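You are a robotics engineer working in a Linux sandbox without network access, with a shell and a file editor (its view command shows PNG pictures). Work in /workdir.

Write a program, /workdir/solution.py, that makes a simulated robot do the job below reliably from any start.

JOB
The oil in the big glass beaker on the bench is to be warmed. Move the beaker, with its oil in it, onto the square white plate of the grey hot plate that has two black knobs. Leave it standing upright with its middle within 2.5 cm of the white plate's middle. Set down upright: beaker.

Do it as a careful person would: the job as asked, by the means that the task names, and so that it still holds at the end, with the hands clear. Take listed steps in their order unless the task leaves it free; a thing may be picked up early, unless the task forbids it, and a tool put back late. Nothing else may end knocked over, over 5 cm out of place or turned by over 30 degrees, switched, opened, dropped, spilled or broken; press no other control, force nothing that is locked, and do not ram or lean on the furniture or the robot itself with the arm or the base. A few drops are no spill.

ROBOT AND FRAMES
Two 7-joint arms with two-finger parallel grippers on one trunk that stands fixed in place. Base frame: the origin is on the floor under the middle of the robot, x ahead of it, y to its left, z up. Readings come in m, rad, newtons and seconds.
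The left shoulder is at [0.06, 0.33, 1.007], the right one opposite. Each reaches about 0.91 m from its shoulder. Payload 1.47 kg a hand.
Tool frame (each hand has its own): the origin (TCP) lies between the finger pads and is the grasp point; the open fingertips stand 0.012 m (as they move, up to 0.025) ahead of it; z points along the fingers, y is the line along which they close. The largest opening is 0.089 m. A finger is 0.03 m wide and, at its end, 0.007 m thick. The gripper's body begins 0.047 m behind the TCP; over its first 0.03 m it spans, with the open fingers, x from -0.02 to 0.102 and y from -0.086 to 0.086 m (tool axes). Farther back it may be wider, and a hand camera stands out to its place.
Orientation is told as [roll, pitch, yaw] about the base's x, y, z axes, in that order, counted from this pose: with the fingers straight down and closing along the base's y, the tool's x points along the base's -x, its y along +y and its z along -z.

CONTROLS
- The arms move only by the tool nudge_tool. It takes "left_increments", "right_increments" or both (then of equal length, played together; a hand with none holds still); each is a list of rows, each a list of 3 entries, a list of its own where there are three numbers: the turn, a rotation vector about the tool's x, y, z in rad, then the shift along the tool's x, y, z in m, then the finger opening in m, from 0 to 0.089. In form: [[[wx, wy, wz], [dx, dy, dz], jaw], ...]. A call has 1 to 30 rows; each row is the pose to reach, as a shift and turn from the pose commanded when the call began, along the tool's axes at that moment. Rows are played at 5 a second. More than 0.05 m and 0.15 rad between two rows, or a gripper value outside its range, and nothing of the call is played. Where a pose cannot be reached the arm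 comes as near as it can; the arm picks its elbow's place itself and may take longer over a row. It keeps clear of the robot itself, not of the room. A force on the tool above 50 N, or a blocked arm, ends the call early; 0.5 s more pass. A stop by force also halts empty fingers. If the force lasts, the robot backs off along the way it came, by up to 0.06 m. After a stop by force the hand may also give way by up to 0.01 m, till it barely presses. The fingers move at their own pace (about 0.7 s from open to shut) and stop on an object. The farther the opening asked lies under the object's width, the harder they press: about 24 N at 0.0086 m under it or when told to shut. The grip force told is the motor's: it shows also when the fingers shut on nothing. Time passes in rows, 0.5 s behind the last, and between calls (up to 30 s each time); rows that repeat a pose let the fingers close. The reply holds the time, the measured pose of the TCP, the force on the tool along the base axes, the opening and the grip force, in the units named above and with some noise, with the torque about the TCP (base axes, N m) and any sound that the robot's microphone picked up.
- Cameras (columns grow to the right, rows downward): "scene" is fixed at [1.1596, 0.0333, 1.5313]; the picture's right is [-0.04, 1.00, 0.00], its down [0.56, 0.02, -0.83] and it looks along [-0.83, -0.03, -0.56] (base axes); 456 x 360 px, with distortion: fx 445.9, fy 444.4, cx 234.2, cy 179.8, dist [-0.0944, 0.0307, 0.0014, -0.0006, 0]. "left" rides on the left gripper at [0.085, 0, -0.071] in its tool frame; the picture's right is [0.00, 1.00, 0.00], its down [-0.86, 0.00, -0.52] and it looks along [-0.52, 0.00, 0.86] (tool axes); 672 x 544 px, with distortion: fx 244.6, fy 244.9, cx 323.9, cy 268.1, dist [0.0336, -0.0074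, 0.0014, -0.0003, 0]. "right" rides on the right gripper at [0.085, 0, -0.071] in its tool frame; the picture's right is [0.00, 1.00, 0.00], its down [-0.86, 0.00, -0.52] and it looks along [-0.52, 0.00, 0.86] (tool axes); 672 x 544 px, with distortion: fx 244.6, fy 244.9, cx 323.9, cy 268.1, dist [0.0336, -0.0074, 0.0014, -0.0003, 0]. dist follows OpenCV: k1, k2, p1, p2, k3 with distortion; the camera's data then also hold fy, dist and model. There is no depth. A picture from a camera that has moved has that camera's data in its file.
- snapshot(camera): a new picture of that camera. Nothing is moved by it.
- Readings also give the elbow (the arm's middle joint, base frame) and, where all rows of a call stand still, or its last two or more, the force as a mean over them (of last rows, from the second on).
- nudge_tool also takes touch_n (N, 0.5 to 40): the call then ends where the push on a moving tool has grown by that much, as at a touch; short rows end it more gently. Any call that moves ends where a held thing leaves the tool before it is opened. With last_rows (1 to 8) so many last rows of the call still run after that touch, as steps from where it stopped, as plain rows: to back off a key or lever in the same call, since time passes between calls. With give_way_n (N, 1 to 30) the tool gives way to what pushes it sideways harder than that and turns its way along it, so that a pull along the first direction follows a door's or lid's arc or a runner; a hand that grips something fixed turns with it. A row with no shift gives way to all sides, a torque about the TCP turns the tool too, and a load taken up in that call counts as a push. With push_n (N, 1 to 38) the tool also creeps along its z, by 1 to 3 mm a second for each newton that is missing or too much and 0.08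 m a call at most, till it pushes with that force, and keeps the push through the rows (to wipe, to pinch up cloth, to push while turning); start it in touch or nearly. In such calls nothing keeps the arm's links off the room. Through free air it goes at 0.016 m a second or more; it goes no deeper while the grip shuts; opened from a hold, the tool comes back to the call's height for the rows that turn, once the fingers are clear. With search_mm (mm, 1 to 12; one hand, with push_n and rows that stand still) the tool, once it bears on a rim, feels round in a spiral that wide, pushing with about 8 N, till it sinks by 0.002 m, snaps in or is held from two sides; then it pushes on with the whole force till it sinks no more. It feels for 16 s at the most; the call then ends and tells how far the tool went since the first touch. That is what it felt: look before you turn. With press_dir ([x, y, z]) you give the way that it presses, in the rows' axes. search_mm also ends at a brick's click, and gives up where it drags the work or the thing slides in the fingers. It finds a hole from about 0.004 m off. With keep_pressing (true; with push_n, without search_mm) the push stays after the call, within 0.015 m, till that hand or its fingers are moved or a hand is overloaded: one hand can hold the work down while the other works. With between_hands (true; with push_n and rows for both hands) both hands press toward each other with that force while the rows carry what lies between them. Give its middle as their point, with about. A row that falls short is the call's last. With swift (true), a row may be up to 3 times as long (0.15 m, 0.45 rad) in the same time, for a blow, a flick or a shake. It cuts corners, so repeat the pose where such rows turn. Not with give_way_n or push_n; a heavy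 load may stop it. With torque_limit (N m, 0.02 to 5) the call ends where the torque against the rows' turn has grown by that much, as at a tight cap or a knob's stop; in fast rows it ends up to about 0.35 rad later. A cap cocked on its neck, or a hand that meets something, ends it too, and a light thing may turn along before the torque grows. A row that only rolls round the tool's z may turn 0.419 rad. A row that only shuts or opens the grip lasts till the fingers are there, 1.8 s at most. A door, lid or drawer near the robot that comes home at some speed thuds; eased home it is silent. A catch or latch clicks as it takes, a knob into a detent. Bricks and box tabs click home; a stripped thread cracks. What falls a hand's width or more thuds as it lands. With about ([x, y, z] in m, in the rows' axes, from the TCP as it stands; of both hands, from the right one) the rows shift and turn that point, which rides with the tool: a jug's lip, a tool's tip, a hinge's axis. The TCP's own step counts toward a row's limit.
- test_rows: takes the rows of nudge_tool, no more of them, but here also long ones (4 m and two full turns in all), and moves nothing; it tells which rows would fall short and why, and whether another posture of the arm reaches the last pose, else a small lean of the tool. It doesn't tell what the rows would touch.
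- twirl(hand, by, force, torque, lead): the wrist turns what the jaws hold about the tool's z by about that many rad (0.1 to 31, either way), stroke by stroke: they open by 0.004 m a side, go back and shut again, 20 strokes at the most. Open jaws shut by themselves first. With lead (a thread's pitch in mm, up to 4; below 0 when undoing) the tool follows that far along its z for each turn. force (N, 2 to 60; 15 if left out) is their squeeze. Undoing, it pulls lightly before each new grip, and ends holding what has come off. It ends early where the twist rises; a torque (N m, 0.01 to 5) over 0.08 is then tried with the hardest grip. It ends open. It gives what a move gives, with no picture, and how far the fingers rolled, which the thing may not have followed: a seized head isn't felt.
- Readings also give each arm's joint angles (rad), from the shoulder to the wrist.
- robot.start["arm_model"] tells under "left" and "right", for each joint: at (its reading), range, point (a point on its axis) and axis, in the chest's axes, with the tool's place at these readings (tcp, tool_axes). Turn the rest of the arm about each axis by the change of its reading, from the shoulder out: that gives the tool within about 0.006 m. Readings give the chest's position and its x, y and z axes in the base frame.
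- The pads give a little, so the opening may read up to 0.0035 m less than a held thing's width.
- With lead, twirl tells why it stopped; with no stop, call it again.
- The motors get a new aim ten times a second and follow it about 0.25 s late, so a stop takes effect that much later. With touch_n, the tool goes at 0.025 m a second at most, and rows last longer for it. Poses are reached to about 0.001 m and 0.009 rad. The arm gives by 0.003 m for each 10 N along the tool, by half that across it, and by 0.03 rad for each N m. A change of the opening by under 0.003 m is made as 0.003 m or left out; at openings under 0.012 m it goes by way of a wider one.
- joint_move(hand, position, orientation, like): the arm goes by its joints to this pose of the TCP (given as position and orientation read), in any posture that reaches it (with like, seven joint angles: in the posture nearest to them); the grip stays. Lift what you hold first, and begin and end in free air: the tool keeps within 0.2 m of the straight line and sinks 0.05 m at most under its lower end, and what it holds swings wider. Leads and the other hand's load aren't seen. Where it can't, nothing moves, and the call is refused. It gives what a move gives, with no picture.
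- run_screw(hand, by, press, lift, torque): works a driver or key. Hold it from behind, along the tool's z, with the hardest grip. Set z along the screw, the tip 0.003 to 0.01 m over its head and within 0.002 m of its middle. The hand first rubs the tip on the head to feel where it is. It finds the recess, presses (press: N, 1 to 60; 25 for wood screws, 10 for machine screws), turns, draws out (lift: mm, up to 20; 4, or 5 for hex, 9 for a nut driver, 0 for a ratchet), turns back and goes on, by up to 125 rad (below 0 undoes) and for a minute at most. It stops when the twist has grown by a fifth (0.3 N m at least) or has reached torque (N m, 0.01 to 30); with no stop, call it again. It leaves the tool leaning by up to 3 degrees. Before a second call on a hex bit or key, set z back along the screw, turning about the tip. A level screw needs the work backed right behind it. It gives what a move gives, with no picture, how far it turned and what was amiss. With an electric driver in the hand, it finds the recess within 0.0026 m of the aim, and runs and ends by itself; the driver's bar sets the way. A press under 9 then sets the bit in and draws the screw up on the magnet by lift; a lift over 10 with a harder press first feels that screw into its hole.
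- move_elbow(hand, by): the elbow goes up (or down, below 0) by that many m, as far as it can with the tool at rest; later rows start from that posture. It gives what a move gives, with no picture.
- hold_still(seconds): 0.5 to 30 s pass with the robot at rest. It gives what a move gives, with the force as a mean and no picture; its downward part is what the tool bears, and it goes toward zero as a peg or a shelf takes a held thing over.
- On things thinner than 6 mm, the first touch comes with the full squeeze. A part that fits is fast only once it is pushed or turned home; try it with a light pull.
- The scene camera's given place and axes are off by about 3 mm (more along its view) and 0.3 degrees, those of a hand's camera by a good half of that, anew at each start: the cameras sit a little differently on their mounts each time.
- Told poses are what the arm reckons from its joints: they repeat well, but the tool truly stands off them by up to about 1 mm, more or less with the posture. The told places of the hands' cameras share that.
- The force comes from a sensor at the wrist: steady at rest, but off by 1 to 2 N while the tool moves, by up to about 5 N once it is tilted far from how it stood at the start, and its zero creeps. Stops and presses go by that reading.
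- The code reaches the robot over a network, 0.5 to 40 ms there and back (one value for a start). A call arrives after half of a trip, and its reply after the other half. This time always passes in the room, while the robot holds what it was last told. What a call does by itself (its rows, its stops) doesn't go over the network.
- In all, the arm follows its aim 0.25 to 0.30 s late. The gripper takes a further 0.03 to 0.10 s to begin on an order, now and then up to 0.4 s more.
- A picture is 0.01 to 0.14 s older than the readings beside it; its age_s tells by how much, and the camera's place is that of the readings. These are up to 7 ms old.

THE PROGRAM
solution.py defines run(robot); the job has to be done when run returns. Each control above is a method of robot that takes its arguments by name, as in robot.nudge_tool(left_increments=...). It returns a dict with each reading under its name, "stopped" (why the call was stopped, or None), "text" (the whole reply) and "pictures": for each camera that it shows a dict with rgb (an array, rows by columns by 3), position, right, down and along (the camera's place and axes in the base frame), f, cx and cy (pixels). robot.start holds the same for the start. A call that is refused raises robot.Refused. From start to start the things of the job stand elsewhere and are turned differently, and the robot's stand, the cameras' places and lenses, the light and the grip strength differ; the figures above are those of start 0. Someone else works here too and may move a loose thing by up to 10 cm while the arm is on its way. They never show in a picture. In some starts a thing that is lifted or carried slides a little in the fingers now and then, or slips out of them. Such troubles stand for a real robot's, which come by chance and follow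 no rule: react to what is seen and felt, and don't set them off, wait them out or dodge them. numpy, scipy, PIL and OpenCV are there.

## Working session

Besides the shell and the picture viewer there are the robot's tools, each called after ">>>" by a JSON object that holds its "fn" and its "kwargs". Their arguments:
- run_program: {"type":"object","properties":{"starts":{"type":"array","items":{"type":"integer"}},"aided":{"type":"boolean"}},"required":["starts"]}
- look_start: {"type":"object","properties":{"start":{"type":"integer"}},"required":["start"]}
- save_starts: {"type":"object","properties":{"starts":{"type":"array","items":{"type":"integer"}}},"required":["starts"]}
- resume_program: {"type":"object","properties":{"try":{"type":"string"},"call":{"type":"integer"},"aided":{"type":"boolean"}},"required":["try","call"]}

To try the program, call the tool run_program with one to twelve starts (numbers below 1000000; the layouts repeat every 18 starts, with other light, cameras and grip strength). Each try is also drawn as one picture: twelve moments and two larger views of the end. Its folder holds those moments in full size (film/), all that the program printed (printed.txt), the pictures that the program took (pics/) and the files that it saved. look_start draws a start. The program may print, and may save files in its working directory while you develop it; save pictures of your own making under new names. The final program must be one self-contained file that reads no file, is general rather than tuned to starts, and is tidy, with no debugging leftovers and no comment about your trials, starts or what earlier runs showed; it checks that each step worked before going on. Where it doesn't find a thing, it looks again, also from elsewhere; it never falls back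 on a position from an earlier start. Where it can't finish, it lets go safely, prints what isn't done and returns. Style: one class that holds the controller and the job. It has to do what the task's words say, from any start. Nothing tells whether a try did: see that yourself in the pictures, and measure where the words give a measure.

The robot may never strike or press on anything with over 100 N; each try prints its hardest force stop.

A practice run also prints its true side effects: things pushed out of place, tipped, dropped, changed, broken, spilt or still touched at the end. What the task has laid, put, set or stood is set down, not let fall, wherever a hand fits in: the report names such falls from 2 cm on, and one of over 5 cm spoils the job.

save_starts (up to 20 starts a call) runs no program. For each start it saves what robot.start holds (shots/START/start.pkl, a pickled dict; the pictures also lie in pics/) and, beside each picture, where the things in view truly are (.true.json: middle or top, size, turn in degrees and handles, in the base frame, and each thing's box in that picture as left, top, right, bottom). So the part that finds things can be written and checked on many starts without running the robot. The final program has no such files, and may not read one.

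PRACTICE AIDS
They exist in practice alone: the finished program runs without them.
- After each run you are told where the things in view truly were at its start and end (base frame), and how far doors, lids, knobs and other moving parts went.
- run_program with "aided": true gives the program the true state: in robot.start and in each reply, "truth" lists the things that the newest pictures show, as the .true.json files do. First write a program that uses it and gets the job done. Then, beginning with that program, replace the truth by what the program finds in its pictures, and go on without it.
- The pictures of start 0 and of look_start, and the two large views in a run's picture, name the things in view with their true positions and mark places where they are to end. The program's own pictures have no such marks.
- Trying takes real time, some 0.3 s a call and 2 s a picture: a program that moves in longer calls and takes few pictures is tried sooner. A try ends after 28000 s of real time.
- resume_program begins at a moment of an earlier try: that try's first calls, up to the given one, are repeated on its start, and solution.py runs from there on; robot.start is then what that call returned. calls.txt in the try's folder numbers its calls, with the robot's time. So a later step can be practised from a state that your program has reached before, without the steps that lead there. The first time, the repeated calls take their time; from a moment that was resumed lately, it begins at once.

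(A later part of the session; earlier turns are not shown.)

View /workdir/m_scene0.png

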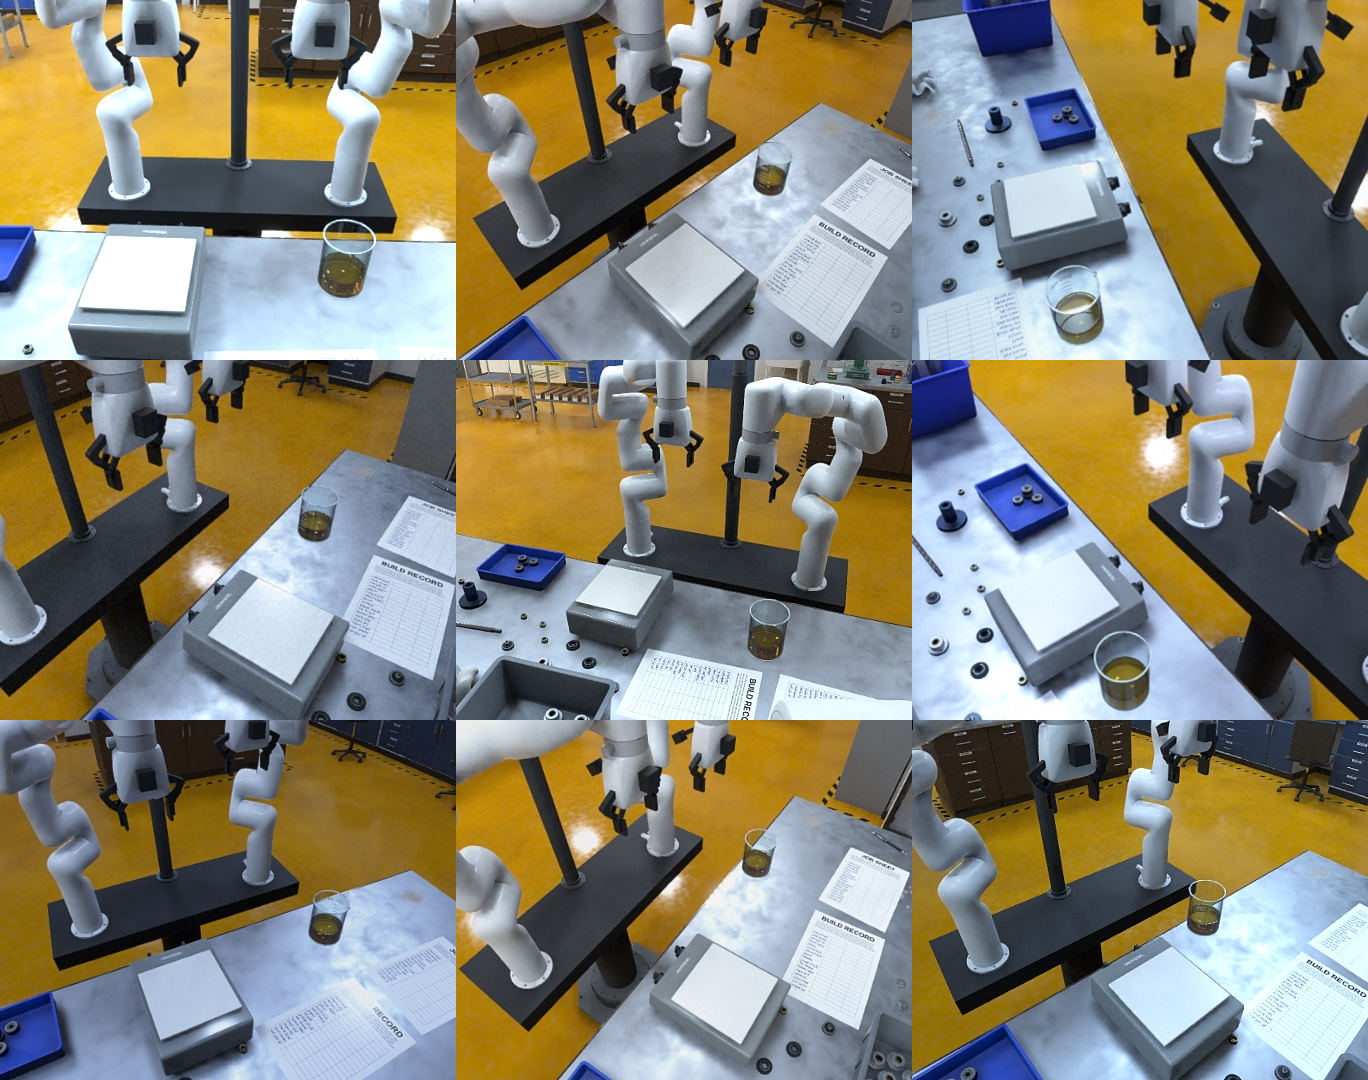

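View /workdir/m_scene1.png

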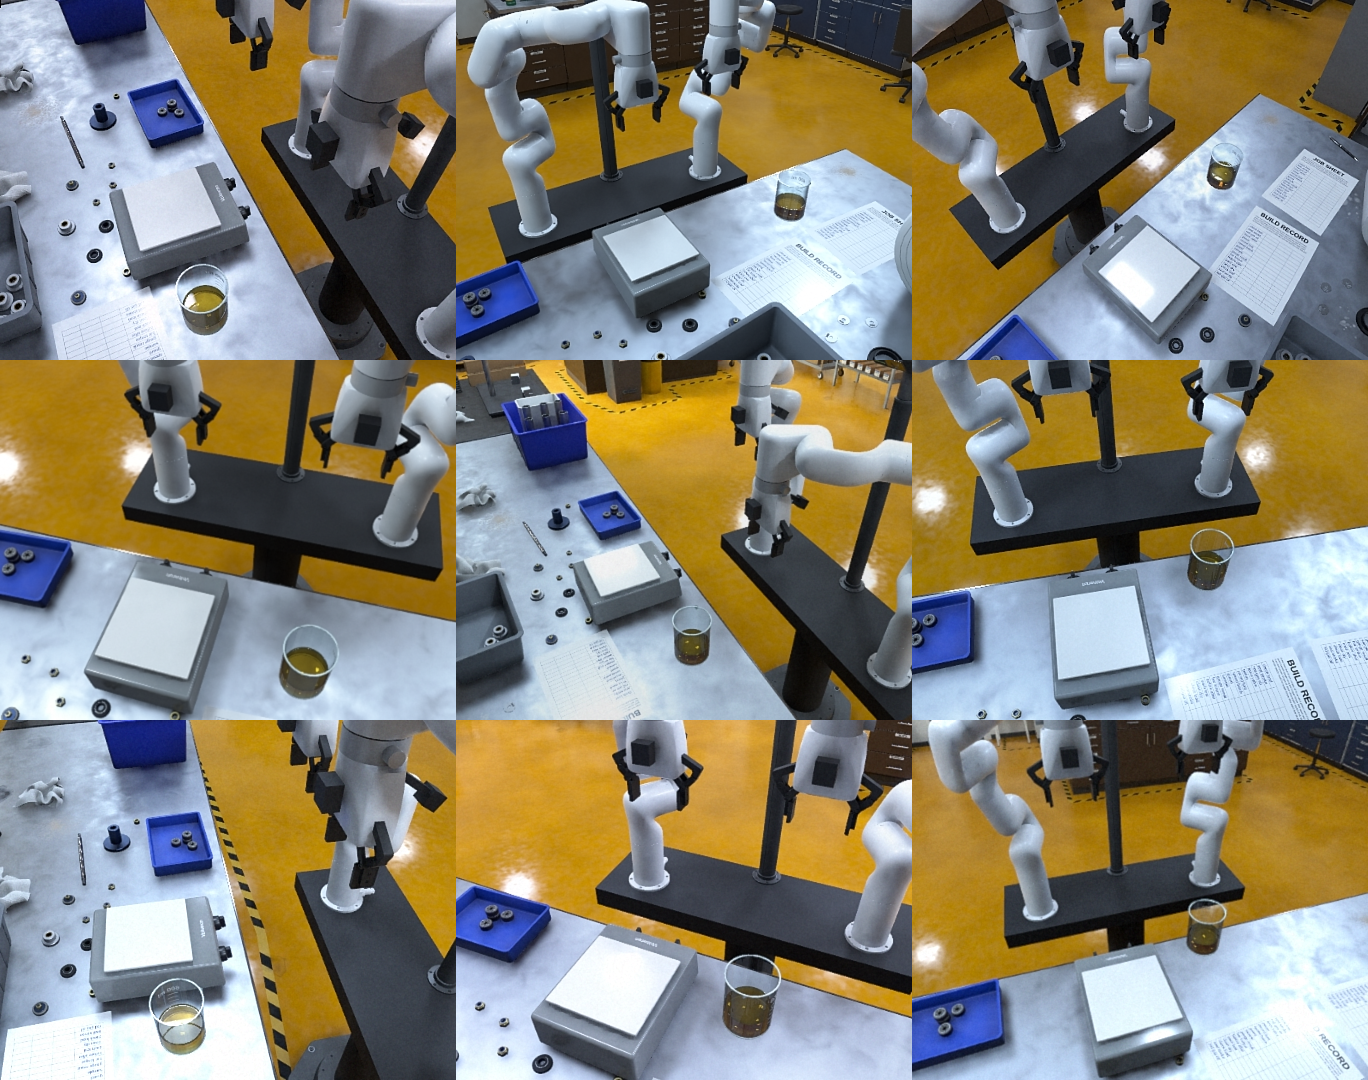

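View /workdir/m_left0.png

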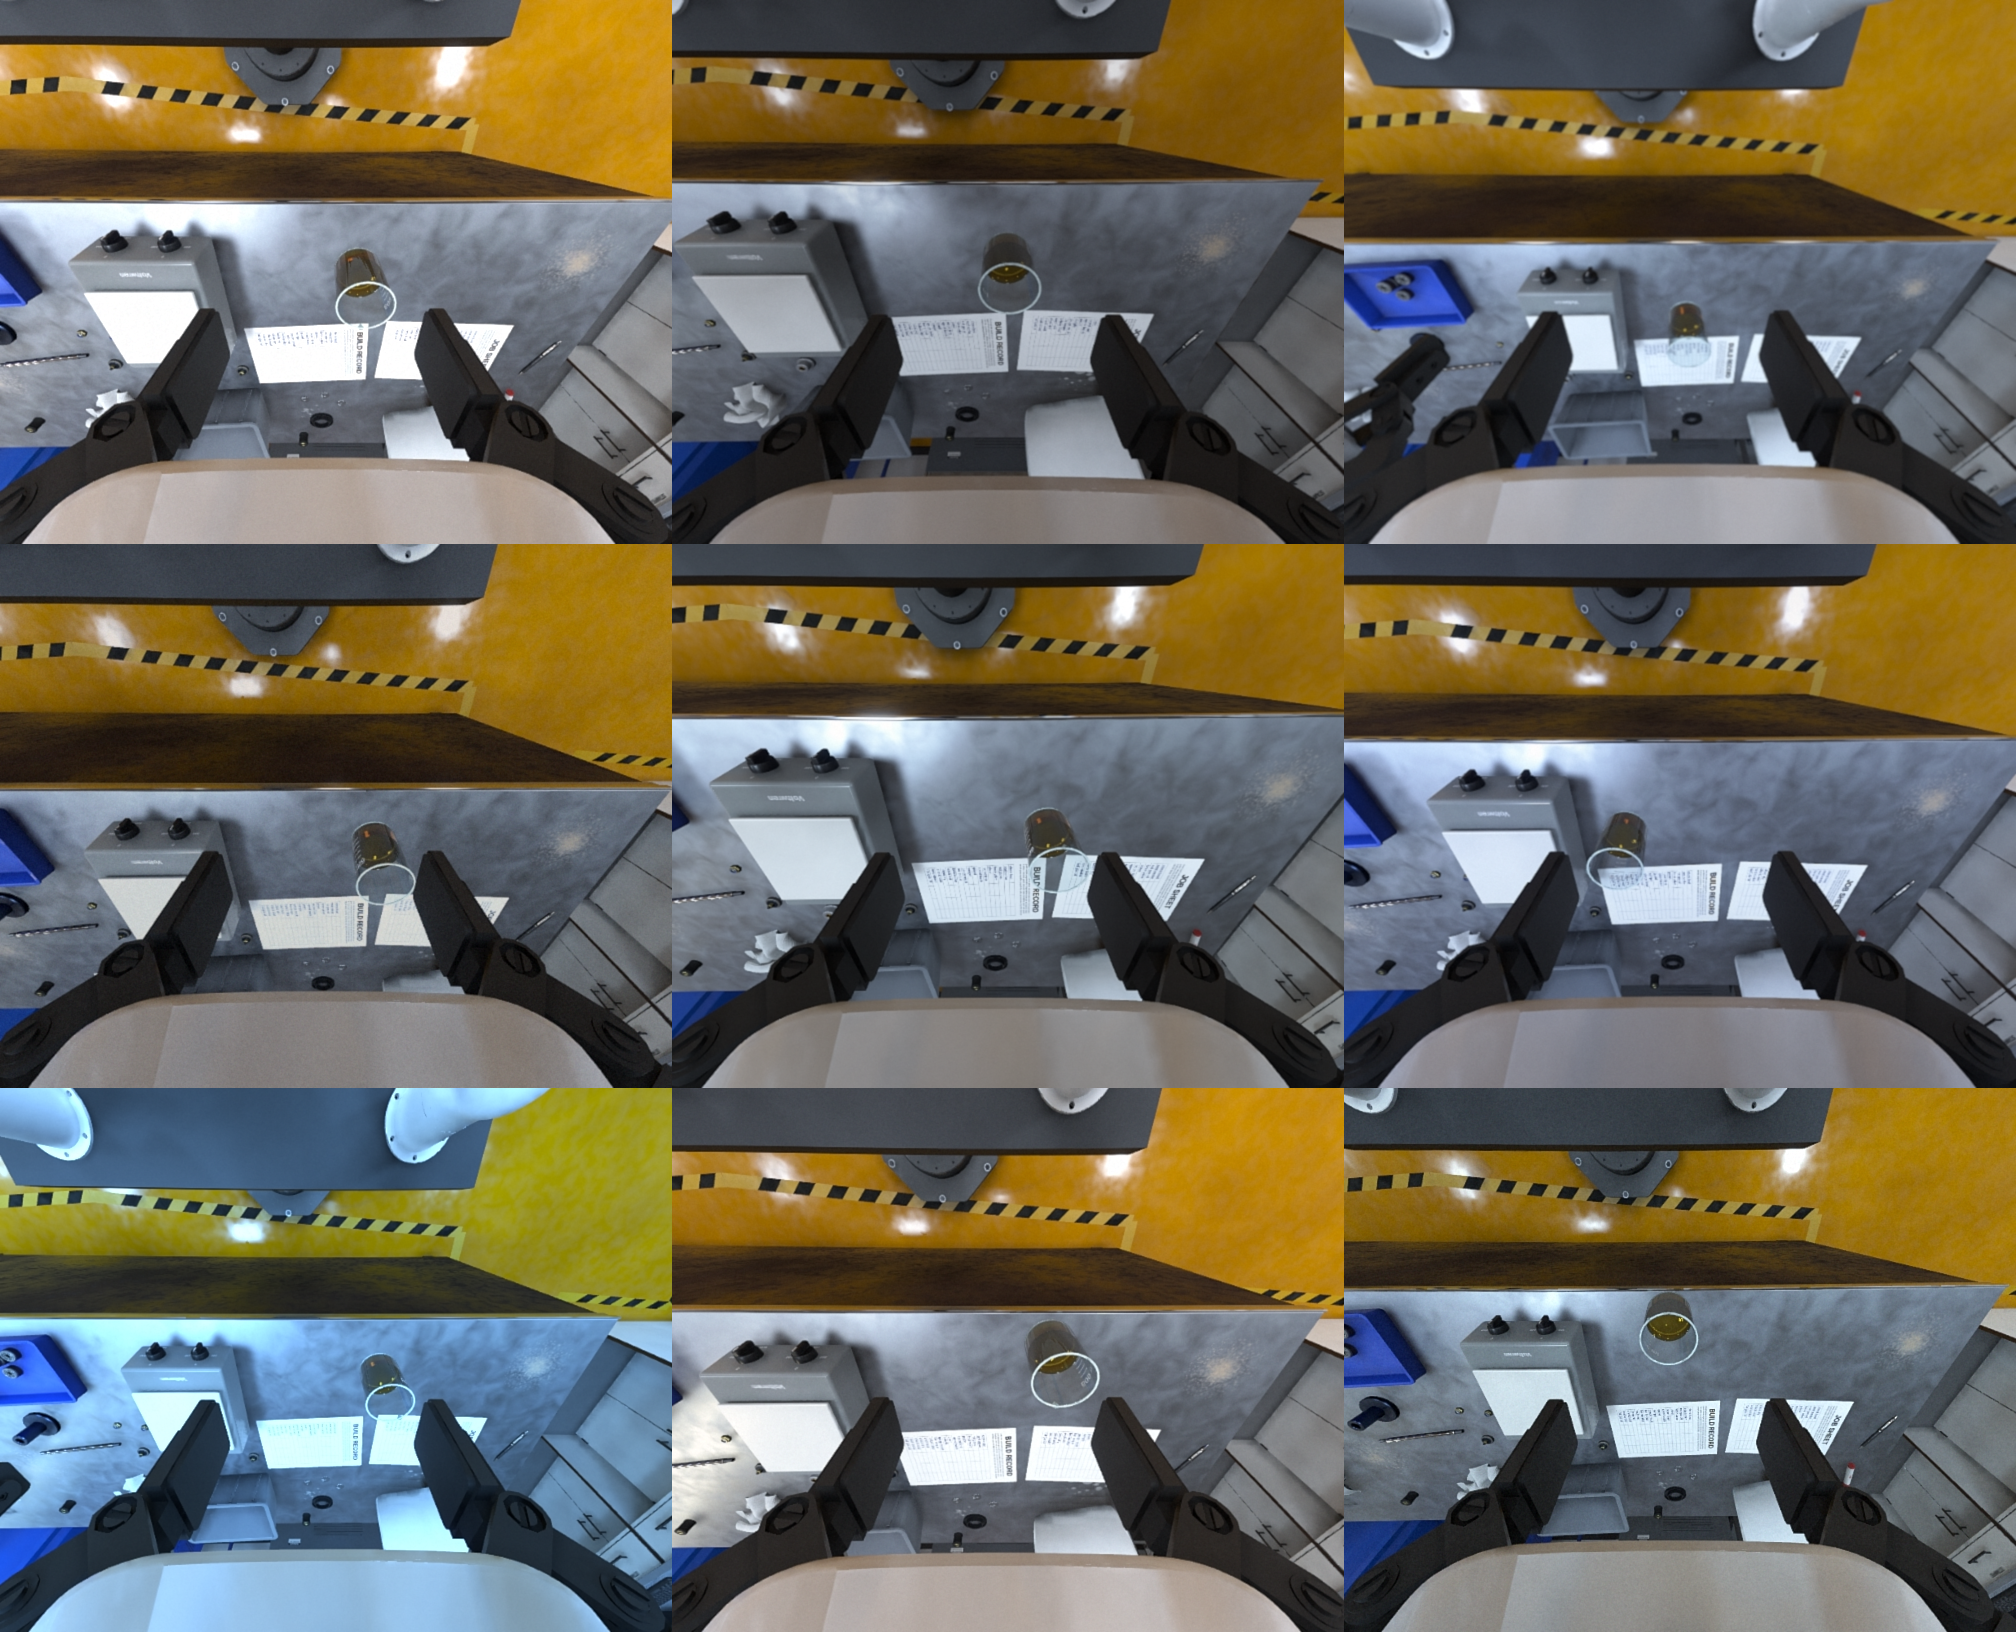

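```bash
cd /workdir && cat > common.py <<'E'
import json,pickle,numpy as np,cv2
def load(s):
    d=pickle.load(open(f'/workdir/shots/{s}/start.pkl','rb'))
    T={}
    for c in ('scene','left','right'):
        for t in json.load(open(f'/workdir/shots/{s}/pics/000_{c}.true.json'))['things']:
            T.setdefault(t['name'],t)
    return d,T
def proj(p,P):
    P=np.asarray(P,float)-p['position']
    x=P@p['right'];y=P@p['down'];z=P@p['along']
    x=x/z;y=y/z
    k1,k2,p1,p2,k3=p['dist']
    r2=x*x+y*y;g=1+k1*r2+k2*r2*r2+k3*r2**3
    xd=x*g+2*p1*x*y+p2*(r2+2*x*x);yd=y*g+p1*(r2+2*y*y)+2*p2*x*y
    return np.stack([p['f']*xd+p['cx'],p['fy']*yd+p['cy']],-1)
def ortho(p,z,x0,x1,y0,y1,res):
    xs=np.arange(x0,x1,res);ys=np.arange(y0,y1,res)
    X,Y=np.meshgrid(xs,ys,indexing='ij')
    uv=proj(p,np.stack([X,Y,np.full_like(X,z)],-1)).astype(np.float32)
    return cv2.remap(p['rgb'],uv[...,0],uv[...,1],cv2.INTER_CUBIC)
E
python3 - <<'E'
import sys; sys.path.insert(0,'/workdir')
from common import *
tiles=[]
for s in (0,2,5,9,15,16):
    d,T=load(s)
    row=[]
    for c in ('scene','left'):
        p=d['pictures'][c]; u,v=proj(p,T['beaker']['centre']).astype(int)
        im=cv2.copyMakeBorder(p['rgb'],60,60,60,60,0)[v:v+120,u:u+120]
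        row.append(cv2.resize(im,(330,330),interpolation=cv2.INTER_CUBIC))
    t=T['plate']['top']
    for c in ('scene','right'):
        o=ortho(d['pictures'][c],0.96,t[0]-.165,t[0]+.165,t[1]-.165,t[1]+.165,.001)[:330,:330].copy()
        cv2.rectangle(o,(165-80,165-80),(165+80,165+80),(255,0,0),1)
        row.append(o)
    tiles.append(np.hstack(row))
cv2.imwrite('/workdir/z.png',np.vstack(tiles)[...,::-1])
E
```

```text
(no output)
```

View /workdir/z.png

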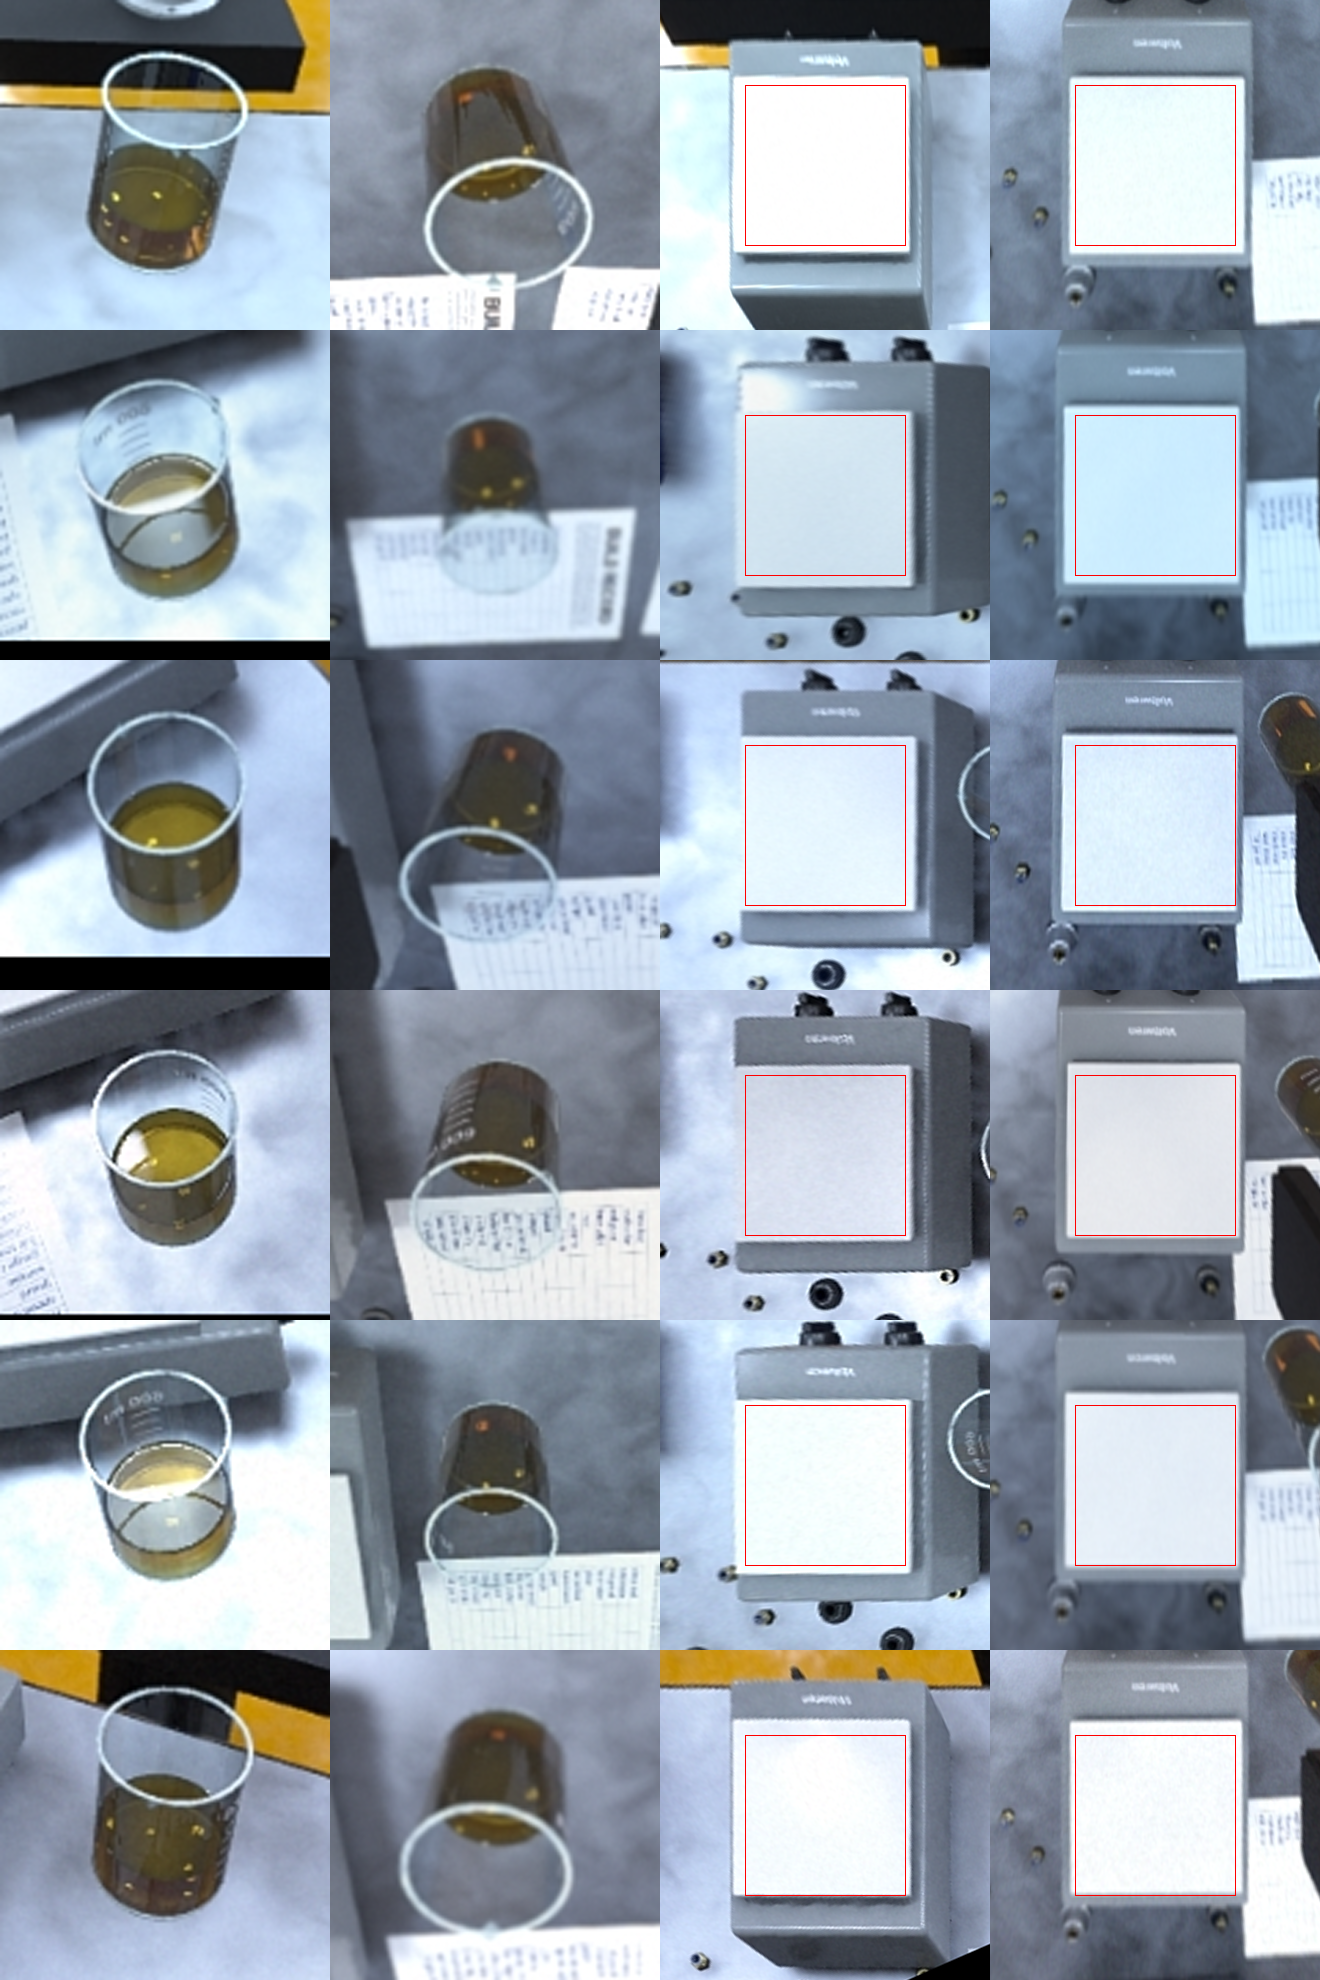

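```bash
cd /workdir && cat > solution.py <<'E'
import numpy as np, pickle
from scipy.spatial.transform import Rotation as Rot
R0=np.diag([-1.,1,-1])
class J:
    def __init__(s,robot):
        s.r=robot; s.last=robot.start; s.jaw={'left':0.089,'right':0.089}; s.n=0
    def pose(s,h):
        return np.array(s.last[h+'_position']), Rot.from_euler('xyz',s.last[h+'_orientation']).as_matrix()@R0
    def log(s,h,tag):
        l=s.last
        print(tag,l['clock'],l['stopped'],l[h+'_position'],l[h+'_orientation'],'F',l[h+'_ft_force'],'T',l[h+'_wrist_torque'],'gap',l[h+'_finger_gap'],l[h+'_grip_force'],list(l.get('pictures',{})), [ (t['centre'],t['tilt']) for t in l.get('truth',[]) if t['name']=='beaker'][:1])
    def rows(s,h,p,yaw,jaw,v):
        p0,Ra=s.pose(h); R=Rot.from_euler('z',yaw).as_matrix()@R0
        d=Ra.T@(np.array(p)-p0); w=Rot.from_matrix(Ra.T@R).as_rotvec()
        n=int(min(30,max(2,np.ceil(max(np.linalg.norm(d)/v*5,np.linalg.norm(w)/0.12)*1.57))))
        return [[(w*f).tolist(),(d*f).tolist(),jaw] for f in (1-np.cos(np.pi*np.arange(1,n+1)/n))/2]
    def move(s,h,p,yaw,jaw=None,v=0.2,tag='',**k):
        if jaw is not None: s.jaw[h]=jaw
        s.last=s.r.nudge_tool(**{h+'_increments':s.rows(h,p,yaw,s.jaw[h],v)},**k); s.log(h,tag)
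    def grip(s,h,jaw):
        s.jaw[h]=jaw
        s.last=s.r.nudge_tool(**{h+'_increments':[[[0,0,0],[0,0,0],jaw]]*4}); s.log(h,'grip')
    def still(s,h):
        s.last=s.r.hold_still(seconds=0.5); s.log(h,'still')
    def snap(s,c):
        r=s.r.snapshot(camera=c); print('snap',c,r.get('clock'),list(r.keys()),[ (t['centre'],t['tilt']) for t in r.get('truth',[]) if t['name']=='beaker'][:1])
def run(robot):
    j=J(robot); T={t['name']:t for t in robot.start['truth']}
    b=np.array(T['beaker']['centre']); g=np.array(T['plate']['top'])
    h='right'
    j.move('left',[0.3,0.42,1.25],0)
    print(j.last['text'])
    yaw=-0.8; u=np.array([-np.sin(yaw),np.cos(yaw),0])
    P=lambda c,z: np.array([c[0],c[1],z])-0.044*u
    print(robot.test_rows(right_increments=j.rows(h,P(b,1.06),yaw,0.04,0.2)))
    j.move(h,P(b,1.06),yaw,0.04,tag='over'); j.snap(h)
    j.move(h,P(b,0.965),yaw,v=0.05,tag='down',touch_n=5); j.still(h); j.snap(h)
    j.grip(h,0.0); print(j.last['text']); j.still(h); j.snap(h); j.snap('scene')
    j.move(h,P(b,0.98),yaw,v=0.05,tag='lift'); j.still(h); j.snap(h); j.snap('scene')
    j.move(h,P(b,1.085),yaw,v=0.08,tag='lift2'); j.still(h); j.snap(h); j.snap('scene')
    j.move(h,P(g,1.085),yaw,v=0.1,tag='carry'); j.still(h); j.snap(h); j.snap('scene')
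    j.move(h,P(g,1.055),yaw,v=0.02,tag='set',touch_n=3); print(j.last['text']); j.still(h); j.snap(h)
    j.grip(h,0.04); j.still(h)
    j.move(h,P(g,1.13),yaw,v=0.08,tag='up'); j.snap(h); j.snap('scene')
    j.move(h,[0.36,-0.2,1.25],0,tag='away'); j.snap(h); j.snap('scene')
E
```

```text
(no output)
```

>>> {"fn": "run_program", "kwargs": {"starts": [9], "aided": true}}

```text
start 9: the program ran to its end; ended at 38 s after 34 calls; force stops 0; side effects: none; picture: runs/002_start9/film.png
truly, at the start (base frame, m): beaker middle [0.56, 0.12, 0.923], turned -52.0 degrees; plate top [0.56, -0.1, 0.96], turned -90.0 degrees; stirrer plate stir dial middle [0.403, -0.145, 0.91], turned to 0.0 degrees (shut 0.0, open 180.0); stirrer plate heat dial middle [0.403, -0.055, 0.91], turned to 270.0 degrees (shut 270.0, open 0.0); stirrer plate middle [0.545, -0.1, 0.91], turned -90.0 degrees
truly, at the end (base frame, m): beaker middle [0.56, -0.102, 1.023], turned -49.0 degrees; plate top [0.56, -0.1, 0.96], turned -90.0 degrees; stirrer plate stir dial middle [0.403, -0.145, 0.91], turned to 0.0 degrees (shut 0.0, open 180.0); stirrer plate heat dial middle [0.403, -0.055, 0.91], turned to 270.0 degrees (shut 270.0, open 0.0); stirrer plate middle [0.545, -0.1, 0.91], turned -90.0 degrees
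truly, parts that move: stirrer plate stir dial turns from 0 (shut) to 180 (open) degrees: 0 at the start, 0 to 0 on the way, 0 at the end; stirrer plate heat dial turns from 270 (shut) to 0 (open) degrees: 270 at the start, 270 to 270 on the way, 270 at the end
.101, 1.04], 1)]
set 28.8 stopped in row 8 (right hand): the force on the tool changed by as much as was asked; the commanded pose now lies on the row's line, as far along as the tool got [0.528, -0.1308, 1.0681] [0.0, 0.004, -0.798] F [0.3, 0.0, -4.9] T [-0.12, 0.19, 0.0] gap 0.0047 27.4 [] [([0.56, -0.102, 1.024], 1)]
clock: 28.8
left_position: [0.2999, 0.4193, 1.2495]
left_orientation: [0.0, 0.003, 0.0]
left_ft_force: [0.4, 0.4, 0.0]
left_wrist_torque: [-0.06, 0.07, 0.0]
left_finger_gap: 0.0887
left_grip_force: 0.1
left_joint angles: [1.086, -0.822, -0.543, 1.625, -0.487, 2.204, -2.749]
left_elbow: [-0.0019, 0.5049, 1.239]
right_position: [0.528, -0.1308, 1.0681]
right_orientation: [0.0, 0.004, -0.798]
right_ft_force: [0.3, 0.0, -4.9]
right_wrist_torque: [-0.12, 0.19, 0.0]
right_finger_gap: 0.0047
right_grip_force: 27.4
right_joint angles: [1.005, 0.129, -0.654, 1.625, 0.084, 1.415, -2.002]
right_elbow: [0.1291, -0.28, 1.2921]
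right joints allow a turn about the tool's z of: [5.585, -1.047]
chest position: [0.0001, 0.0002, 1.0071]
chest axes: [[1.0, 0.0, -0.0001], [0.0, 1.0, 0.0], [0.0001, 0.0, 1.0]]
stopped in row 8 (right hand): the force on the tool changed by as much as was asked; the commanded pose now lies on the row's line, as far along as the tool got
still 29.8 None [0.5282, -0.1308, 1.0683] [0.0, 0.004, -0.798] F [0.2, 0.0, -4.8] T [-0.12, 0.18, 0.0] gap 0.0047 26.9 [] [([0.56, -0.102, 1.024], 1)]
snap right None ['stopped', 'text', 'taken', 'truth', 'pictures'] [([0.56, -0.102, 1.024], 1)]
grip 31.6 None [0.5282, -0.1308, 1.0683] [0.0, 0.004, -0.798] F [0.1, 0.1, -0.1] T [-0.01, 0.0, -0.01] gap 0.04 0.0 [] [([0.56, -0.102, 1.023], 0)]
still 32.6 None [0.5282, -0.1308, 1.0683] [0.0, 0.004, -0.798] F [0.0, 0.1, -0.2] T [-0.02, 0.0, 0.0] gap 0.04 0.1 [] [([0.56, -0.102, 1.023], 0)]
up 34.8 None [0.5289, -0.1304, 1.129] [0.004, -0.003, -0.799] F [0.1, -0.6, -0.3] T [0.08, 0.0, -0.02] gap 0.04 0.1 [] [([0.56, -0.102, 1.023], 0)]
snap right None ['stopped', 'text', 'taken', 'truth', 'pictures'] [([0.56, -0.102, 1.023], 0)]
snap scene None ['stopped', 'text', 'taken', 'truth', 'pictures'] [([0.56, -0.102, 1.023], 0)]
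away 37.6 None [0.3601, -0.1997, 1.2512] [0.0, 0.005, 0.0] F [-0.1, -0.2, -0.1] T [0.04, -0.02, -0.01] gap 0.04 0.1 [] [([0.56, -0.102, 1.023], 0)]
snap right None ['stopped', 'text', 'taken', 'truth', 'pictures'] [([0.56, -0.102, 1.023], 0)]
snap scene None ['stopped', 'text', 'taken', 'truth', 'pictures'] [([0.56, -0.102, 1.023], 0)]
```

```bash
cd /workdir && ls runs/002_start9 runs/002_start9/pics; head -c 7000 runs/002_start9/printed.txt; cat runs/002_start9/calls.txt | cut -c1-150 | head
```

```text
runs/002_start9:
calls.txt
film
film.png
pics
printed.txt
solution.py

runs/002_start9/pics:
000_left.json
000_left.png
000_right.json
000_right.png
000_scene.json
000_scene.png
005_right.json
005_right.png
009_right.json
009_right.png
012_right.json
012_right.png
013_scene.json
013_scene.png
016_right.json
016_right.png
017_scene.json
017_scene.png
020_right.json
020_right.png
021_scene.json
021_scene.png
025_right.json
025_right.png
026_scene.json
026_scene.png
029_right.json
029_right.png
034_right.json
034_right.png
035_scene.json
035_scene.png
037_right.json
037_right.png
038_scene.json
038_scene.png
 2.8 None [0.2996, 0.4198, 1.2494] [-0.002, 0.003, 0.0] F [-0.1, 0.0, 0.1] T [-0.01, -0.02, 0.0] gap 0.0887 0.0 [] [([0.56, 0.12, 0.923], 0)]
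clock: 2.8
left_position: [0.2996, 0.4198, 1.2494]
left_orientation: [-0.002, 0.003, 0.0]
left_ft_force: [-0.1, 0.0, 0.1]
left_wrist_torque: [-0.01, -0.02, 0.0]
left_finger_gap: 0.0887
left_grip_force: 0.0
left_joint angles: [1.086, -0.822, -0.545, 1.625, -0.487, 2.204, -2.749]
left_elbow: [-0.0019, 0.506, 1.239]
right_position: [0.3508, -0.174, 1.2524]
right_orientation: [0.0, -0.001, 0.0]
right_ft_force: [0.1, -0.2, -0.1]
right_wrist_torque: [0.04, 0.01, 0.0]
right_finger_gap: 0.0887
right_grip_force: 0.0
right_joint angles: [1.21, -0.361, -0.478, 1.496, -0.178, 1.963, -2.452]
right_elbow: [0.0608, -0.3949, 1.2981]
left joints allow a turn about the tool's z of: [1.047, -6.283]
chest position: [-0.0, 0.0002, 1.0071]
chest axes: [[1.0, 0.0, 0.0], [0.0, 1.0, 0.0], [0.0, 0.0, 1.0]]
{'stopped': None, 'text': 'every row is in reach', 'every row is in reach': '', 'truth': [{'name': 'beaker', 'centre': [0.56, 0.12, 0.923], 'size': [0.096, 0.092, 0.125], 'yaw': -52.0, 'tilt': 0, 'foot_top_z': [0.86, 0.985]}, {'name': 'plate', 'top': [0.56, -0.1, 0.96], 'size': [0.132, 0.132], 'yaw': -90.0}, {'name': 'stirrer plate stir dial', 'centre': [0.403, -0.145, 0.91], 'handles': [[0.405, -0.145, 0.909]], 'moves': 'turns', 'axis': [0.99, 0.0, -0.15], 'pivot': [0.414, -0.145, 0.908], 'now': 0.0, 'shut_open': [0.0, 180.0]}, {'name': 'stirrer plate heat dial', 'centre': [0.403, -0.055, 0.91], 'handles': [[0.405, -0.055, 0.909]], 'moves': 'turns', 'axis': [-0.99, 0.0, 0.15], 'pivot': [0.414, -0.055, 0.908], 'now': 270.0, 'shut_open': [270.0, 0.0]}, {'name': 'stirrer plate', 'centre': [0.545, -0.1, 0.91], 'size': [0.2, 0.271, 0.1], 'yaw': -90.0, 'tilt': 0, 'foot_top_z': [0.86, 0.96]}], 'pictures': {}}
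over 6.4 None [0.5282, 0.089, 1.0604] [-0.002, 0.002, -0.799] F [-0.5, -0.2, -0.2] T [0.04, -0.09, 0.0] gap 0.04 0.1 [] [([0.56, 0.12, 0.923], 0)]
snap right None ['stopped', 'text', 'taken', 'truth', 'pictures'] [([0.56, 0.12, 0.923], 0)]
down 11.3 None [0.5287, 0.0901, 0.9645] [-0.002, 0.002, -0.798] F [0.0, -0.1, 0.0] T [0.02, 0.0, -0.01] gap 0.04 0.0 [] [([0.56, 0.12, 0.923], 0)]
still 12.3 None [0.5288, 0.09, 0.9649] [-0.002, 0.002, -0.799] F [-0.1, -0.3, 0.2] T [0.04, -0.02, -0.01] gap 0.04 0.1 [] [([0.56, 0.12, 0.923], 0)]
snap right None ['stopped', 'text', 'taken', 'truth', 'pictures'] [([0.56, 0.12, 0.923], 0)]
grip 14.1 None [0.5287, 0.0902, 0.965] [0.007, -0.005, -0.797] F [-1.0, 0.3, 0.2] T [0.01, -0.2, 0.04] gap 0.0059 27.6 [] [([0.561, 0.12, 0.923], 0)]
clock: 14.1
left_position: [0.2998, 0.4194, 1.2495]
left_orientation: [0.0, 0.003, 0.0]
left_ft_force: [0.2, 0.3, 0.1]
left_mean force: [0.11, 0.32, 0.07]
left_wrist_torque: [-0.05, 0.03, 0.0]
left_finger_gap: 0.0887
left_grip_force: 0.1
left_joint angles: [1.086, -0.822, -0.543, 1.625, -0.487, 2.204, -2.749]
left_elbow: [-0.0019, 0.5049, 1.239]
right_position: [0.5287, 0.0902, 0.965]
right_orientation: [0.007, -0.005, -0.797]
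right_ft_force: [-1.0, 0.3, 0.2]
right_mean force: [-0.68, -0.11, 0.17]
right_wrist_torque: [0.01, -0.2, 0.04]
right_finger_gap: 0.0059
right_grip_force: 27.6
right_joint angles: [1.075, 0.618, -0.511, 1.264, 0.291, 1.326, -1.77]
right_elbow: [0.1811, -0.1601, 1.219]
right joints allow a turn about the tool's z of: [5.061, -1.396]
chest position: [-0.0, 0.0002, 1.0071]
chest axes: [[1.0, 0.0, 0.0], [0.0, 1.0, 0.0], [0.0, 0.0, 1.0]]
still 15.1 None [0.5287, 0.0901, 0.965] [0.007, -0.005, -0.797] F [-0.4, -0.1, 0.5] T [0.04, -0.22, 0.01] gap 0.0059 28.0 [] [([0.561, 0.12, 0.923], 0)]
snap right None ['stopped', 'text', 'taken', 'truth', 'pictures'] [([0.561, 0.12, 0.923], 0)]
snap scene None ['stopped', 'text', 'taken', 'truth', 'pictures'] [([0.561, 0.12, 0.923], 0)]
lift 16.4 None [0.5287, 0.0886, 0.9796] [-0.01, 0.003, -0.808] F [-0.6, 0.0, -4.4] T [-0.11, 0.02, 0.0] gap 0.0059 27.8 [] [([0.56, 0.117, 0.935], 2)]
still 17.5 None [0.5284, 0.089, 0.9794] [-0.01, 0.003, -0.808] F [0.1, -0.3, -4.4] T [-0.07, 0.14, -0.01] gap 0.0059 27.5 [] [([0.559, 0.117, 0.935], 2)]
snap right None ['stopped', 'text', 'taken', 'truth', 'pictures'] [([0.559, 0.117, 0.935], 2)]
snap scene None ['stopped', 'text', 'taken', 'truth', 'pictures'] [([0.559, 0.117, 0.935], 2)]
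lift2 20.3 None [0.5281, 0.0884, 1.085] [0.005, -0.002, -0.798] F [-0.3, 0.0, -4.8] T [-0.12, 0.09, -0.02] gap 0.0059 28.1 [] [([0.56, 0.118, 1.041], 1)]
still 21.3 None [0.5283, 0.0883, 1.085] [0.005, -0.003, -0.798] F [-0.3, 0.0, -4.8] T [-0.12, 0.1, -0.02] gap 0.0059 27.6 [] [([0.56, 0.118, 1.041], 1)]
snap right None ['stopped', 'text', 'taken', 'truth', 'pictures'] [([0.56, 0.118, 1.042], 1)]
snap scene None ['stopped', 'text', 'taken', 'truth', 'pictures'] [([0.56, 0.118, 1.042], 1)]
carry 25.5 None [0.5285, -0.1303, 1.0842] [0.0, 0.004, -0.799] F [-0.4, 0.3, -4.7] T [-0.16, 0.09, 0.0] gap 0.0047 26.6 [] [([0.56, -0.101, 1.04], 1)]
still 26.5 None [0.5285, -0.13, 1.0842] [0.0, 0.004, -0.798] F [-0.2, 0.4, -4.8] T [-0.18, 0.11, 0.0] gap 0.0047 27.1 [] [([0.56, -0.101, 1.04], 1)]
snap right None ['stopped', 'text', 'taken', 'truth', 'pictures'] [([0.56, -0.101, 1.04], 1)]
snap scene None ['stopped', 'text', 'taken', 'truth', 'pictures'] [([0.56, -0.101, 1.04], 1)]
set 28.8 stopped in row 8 (right hand): the force on the tool changed by as much as was asked; the commanded pose now lies on the row's line, as far along as the tool got [0.528, -0.1308, 1.0681] [0.0, 0.004, -0.798] F [0.3, 0.0, -4.9] T [-0.12, 0.19, 0.0] gap 0.0047 27.4 [] [([0.56, -0.102, 1.024], 1)]
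clock: 28.8
left_position: [0.2999, 0.4193, 1.2495]
left_orientation: [0.0, 0.003, 0.0]
left_ft_force: [0.4, 0.4, 0.0]
left_wrist_torque: [-0.06, 0.07, 0.0]
left_finger_gap: 0.0887
left_grip_force: 0.1
left_joint angles: [1.086, -0.822, -0.543, 1.625, -0.487, 2.204, -2.749]
left_elbow: [-0.0019, 0.5049, 1.239]
right_position: [0.528, -0.1308, 1.0681]
right_orientation: [0.0, 0.004, -0.798]
right_ft_force: [0.3, 0.0, -4.9]
right_wrist_torque: [-0.12, 0.19, 0.0]
right_finger_gap: 0.0047
right_grip_force: 27.4
right_joint angles: [1.005, 0.129, -0.654, 1.625, 0.084, 1.415, -2.002]
right_elbow: [0.1291, -0.28, 1.2921]
right joints allow a turn about the tool's z of: [5.585, -1.047]
chest position: [0.0001, 0.0002, 1.0071]
chest axes: [[1.0, 0.0, -0.0001], [0.0, 1.0, 0.0], [0.0001, 0.0, 1.0]]
stopped in row 8 (right hand): the force on the tool changed by as much as was asked; the commanded pose now lies on the row's line, as far along as the tool got
still 29.8 None [0.5282, -0.1308, 1.0683] [0.0, 0.004, -0.798] F [0.2, 0.0, -4.8] T [-0.12, 0.18, 0.0] gap 0.0047 26.9 [] [([0.56, -0.102, 1.024], 1)]
snap right None ['stopped', 'text', 'taken', 'truth', 'pictures'] [([0.56, -0.102, 1.024], 1)]
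grip 31.6 None [0.5282, -0.1308, 1.0683] [0.0, 0.004, -0.798] F [0.1, 0.1, -0.1] T [-0.01, 0.0, -0.01] gap 0.04 0.0 [] [([0.56, -0.102, 1.023], 0)]
still 32.6 None [0.5282,1 2.8 s nudge_tool
2 2.8 s test_rows
3 6.4 s nudge_tool
4 6.4 s snapshot
5 11.3 s nudge_tool
6 12.3 s hold_still
7 12.3 s snapshot
8 14.1 s nudge_tool
9 15.1 s hold_still
10 15.1 s snapshot
```

View /workdir/runs/002_start9/film.png

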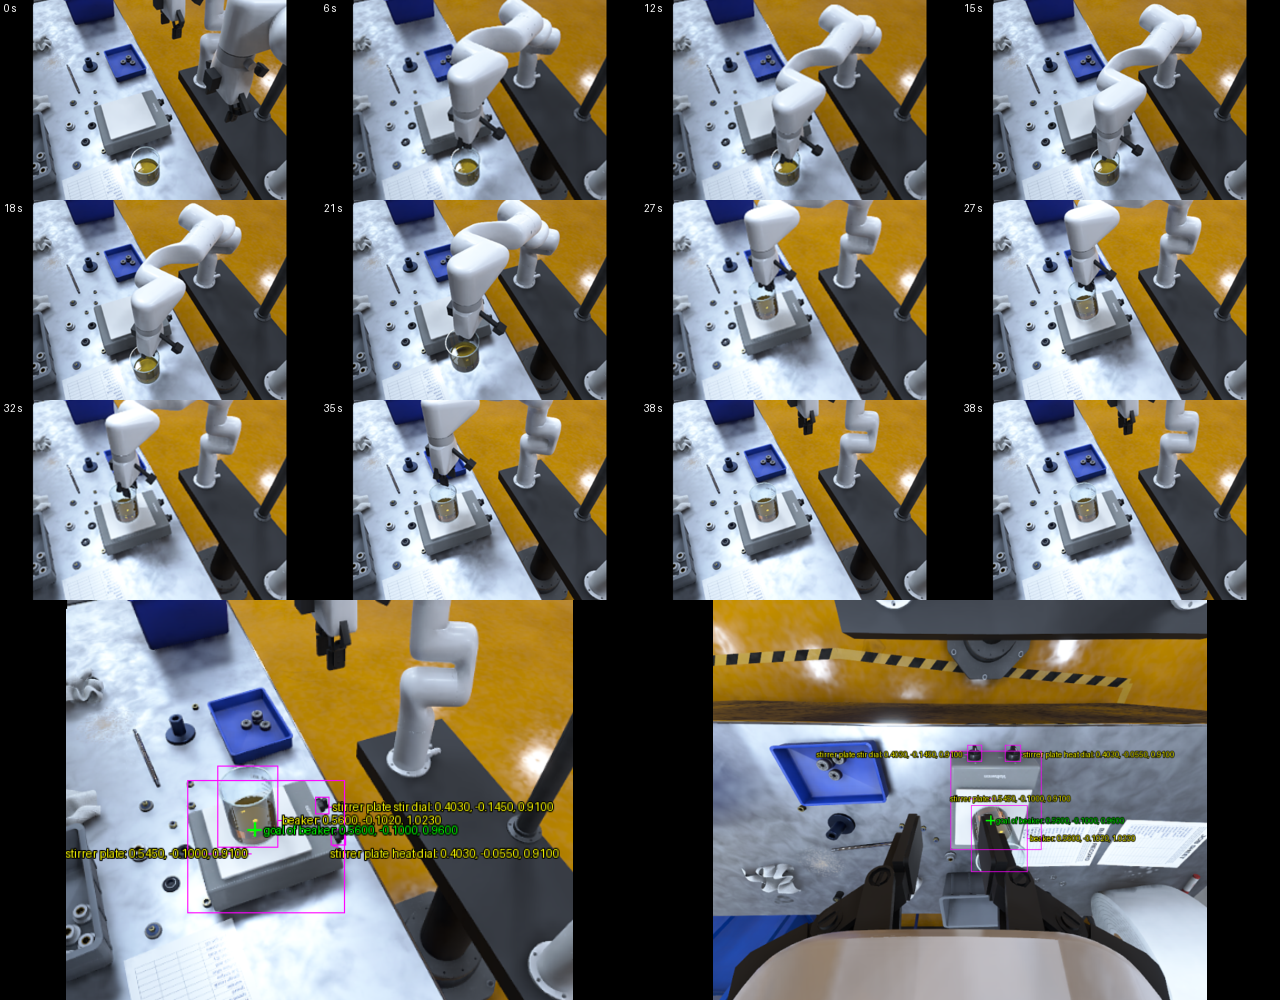

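```bash
cd /workdir && cat > mont.py <<'E'
import sys
from PIL import Image, ImageDraw
out=sys.argv[1]; cols=int(sys.argv[2]); sc=float(sys.argv[3]); fs=sys.argv[4:]
ims=[Image.open(f).convert('RGB') for f in fs]
w=int(max(i.width for i in ims)*sc);h=int(max(i.height for i in ims)*sc)
M=Image.new('RGB',(w*cols,h*((len(ims)+cols-1)//cols)))
for k,i in enumerate(ims):
    i=i.resize((int(i.width*sc),int(i.height*sc)),Image.LANCZOS); ImageDraw.Draw(i).text((3,3),'/'.join(fs[k].split('/')[-3:]),fill=(255,0,0))
    M.paste(i,(k%cols*w,k//cols*h))
M.save(out)
E
cd runs/002_start9/pics; python3 /workdir/mont.py /workdir/z.png 3 0.8 005_right.png 009_right.png 012_right.png 020_right.png 025_right.png 034_right.png
```

```text
(no output)
```

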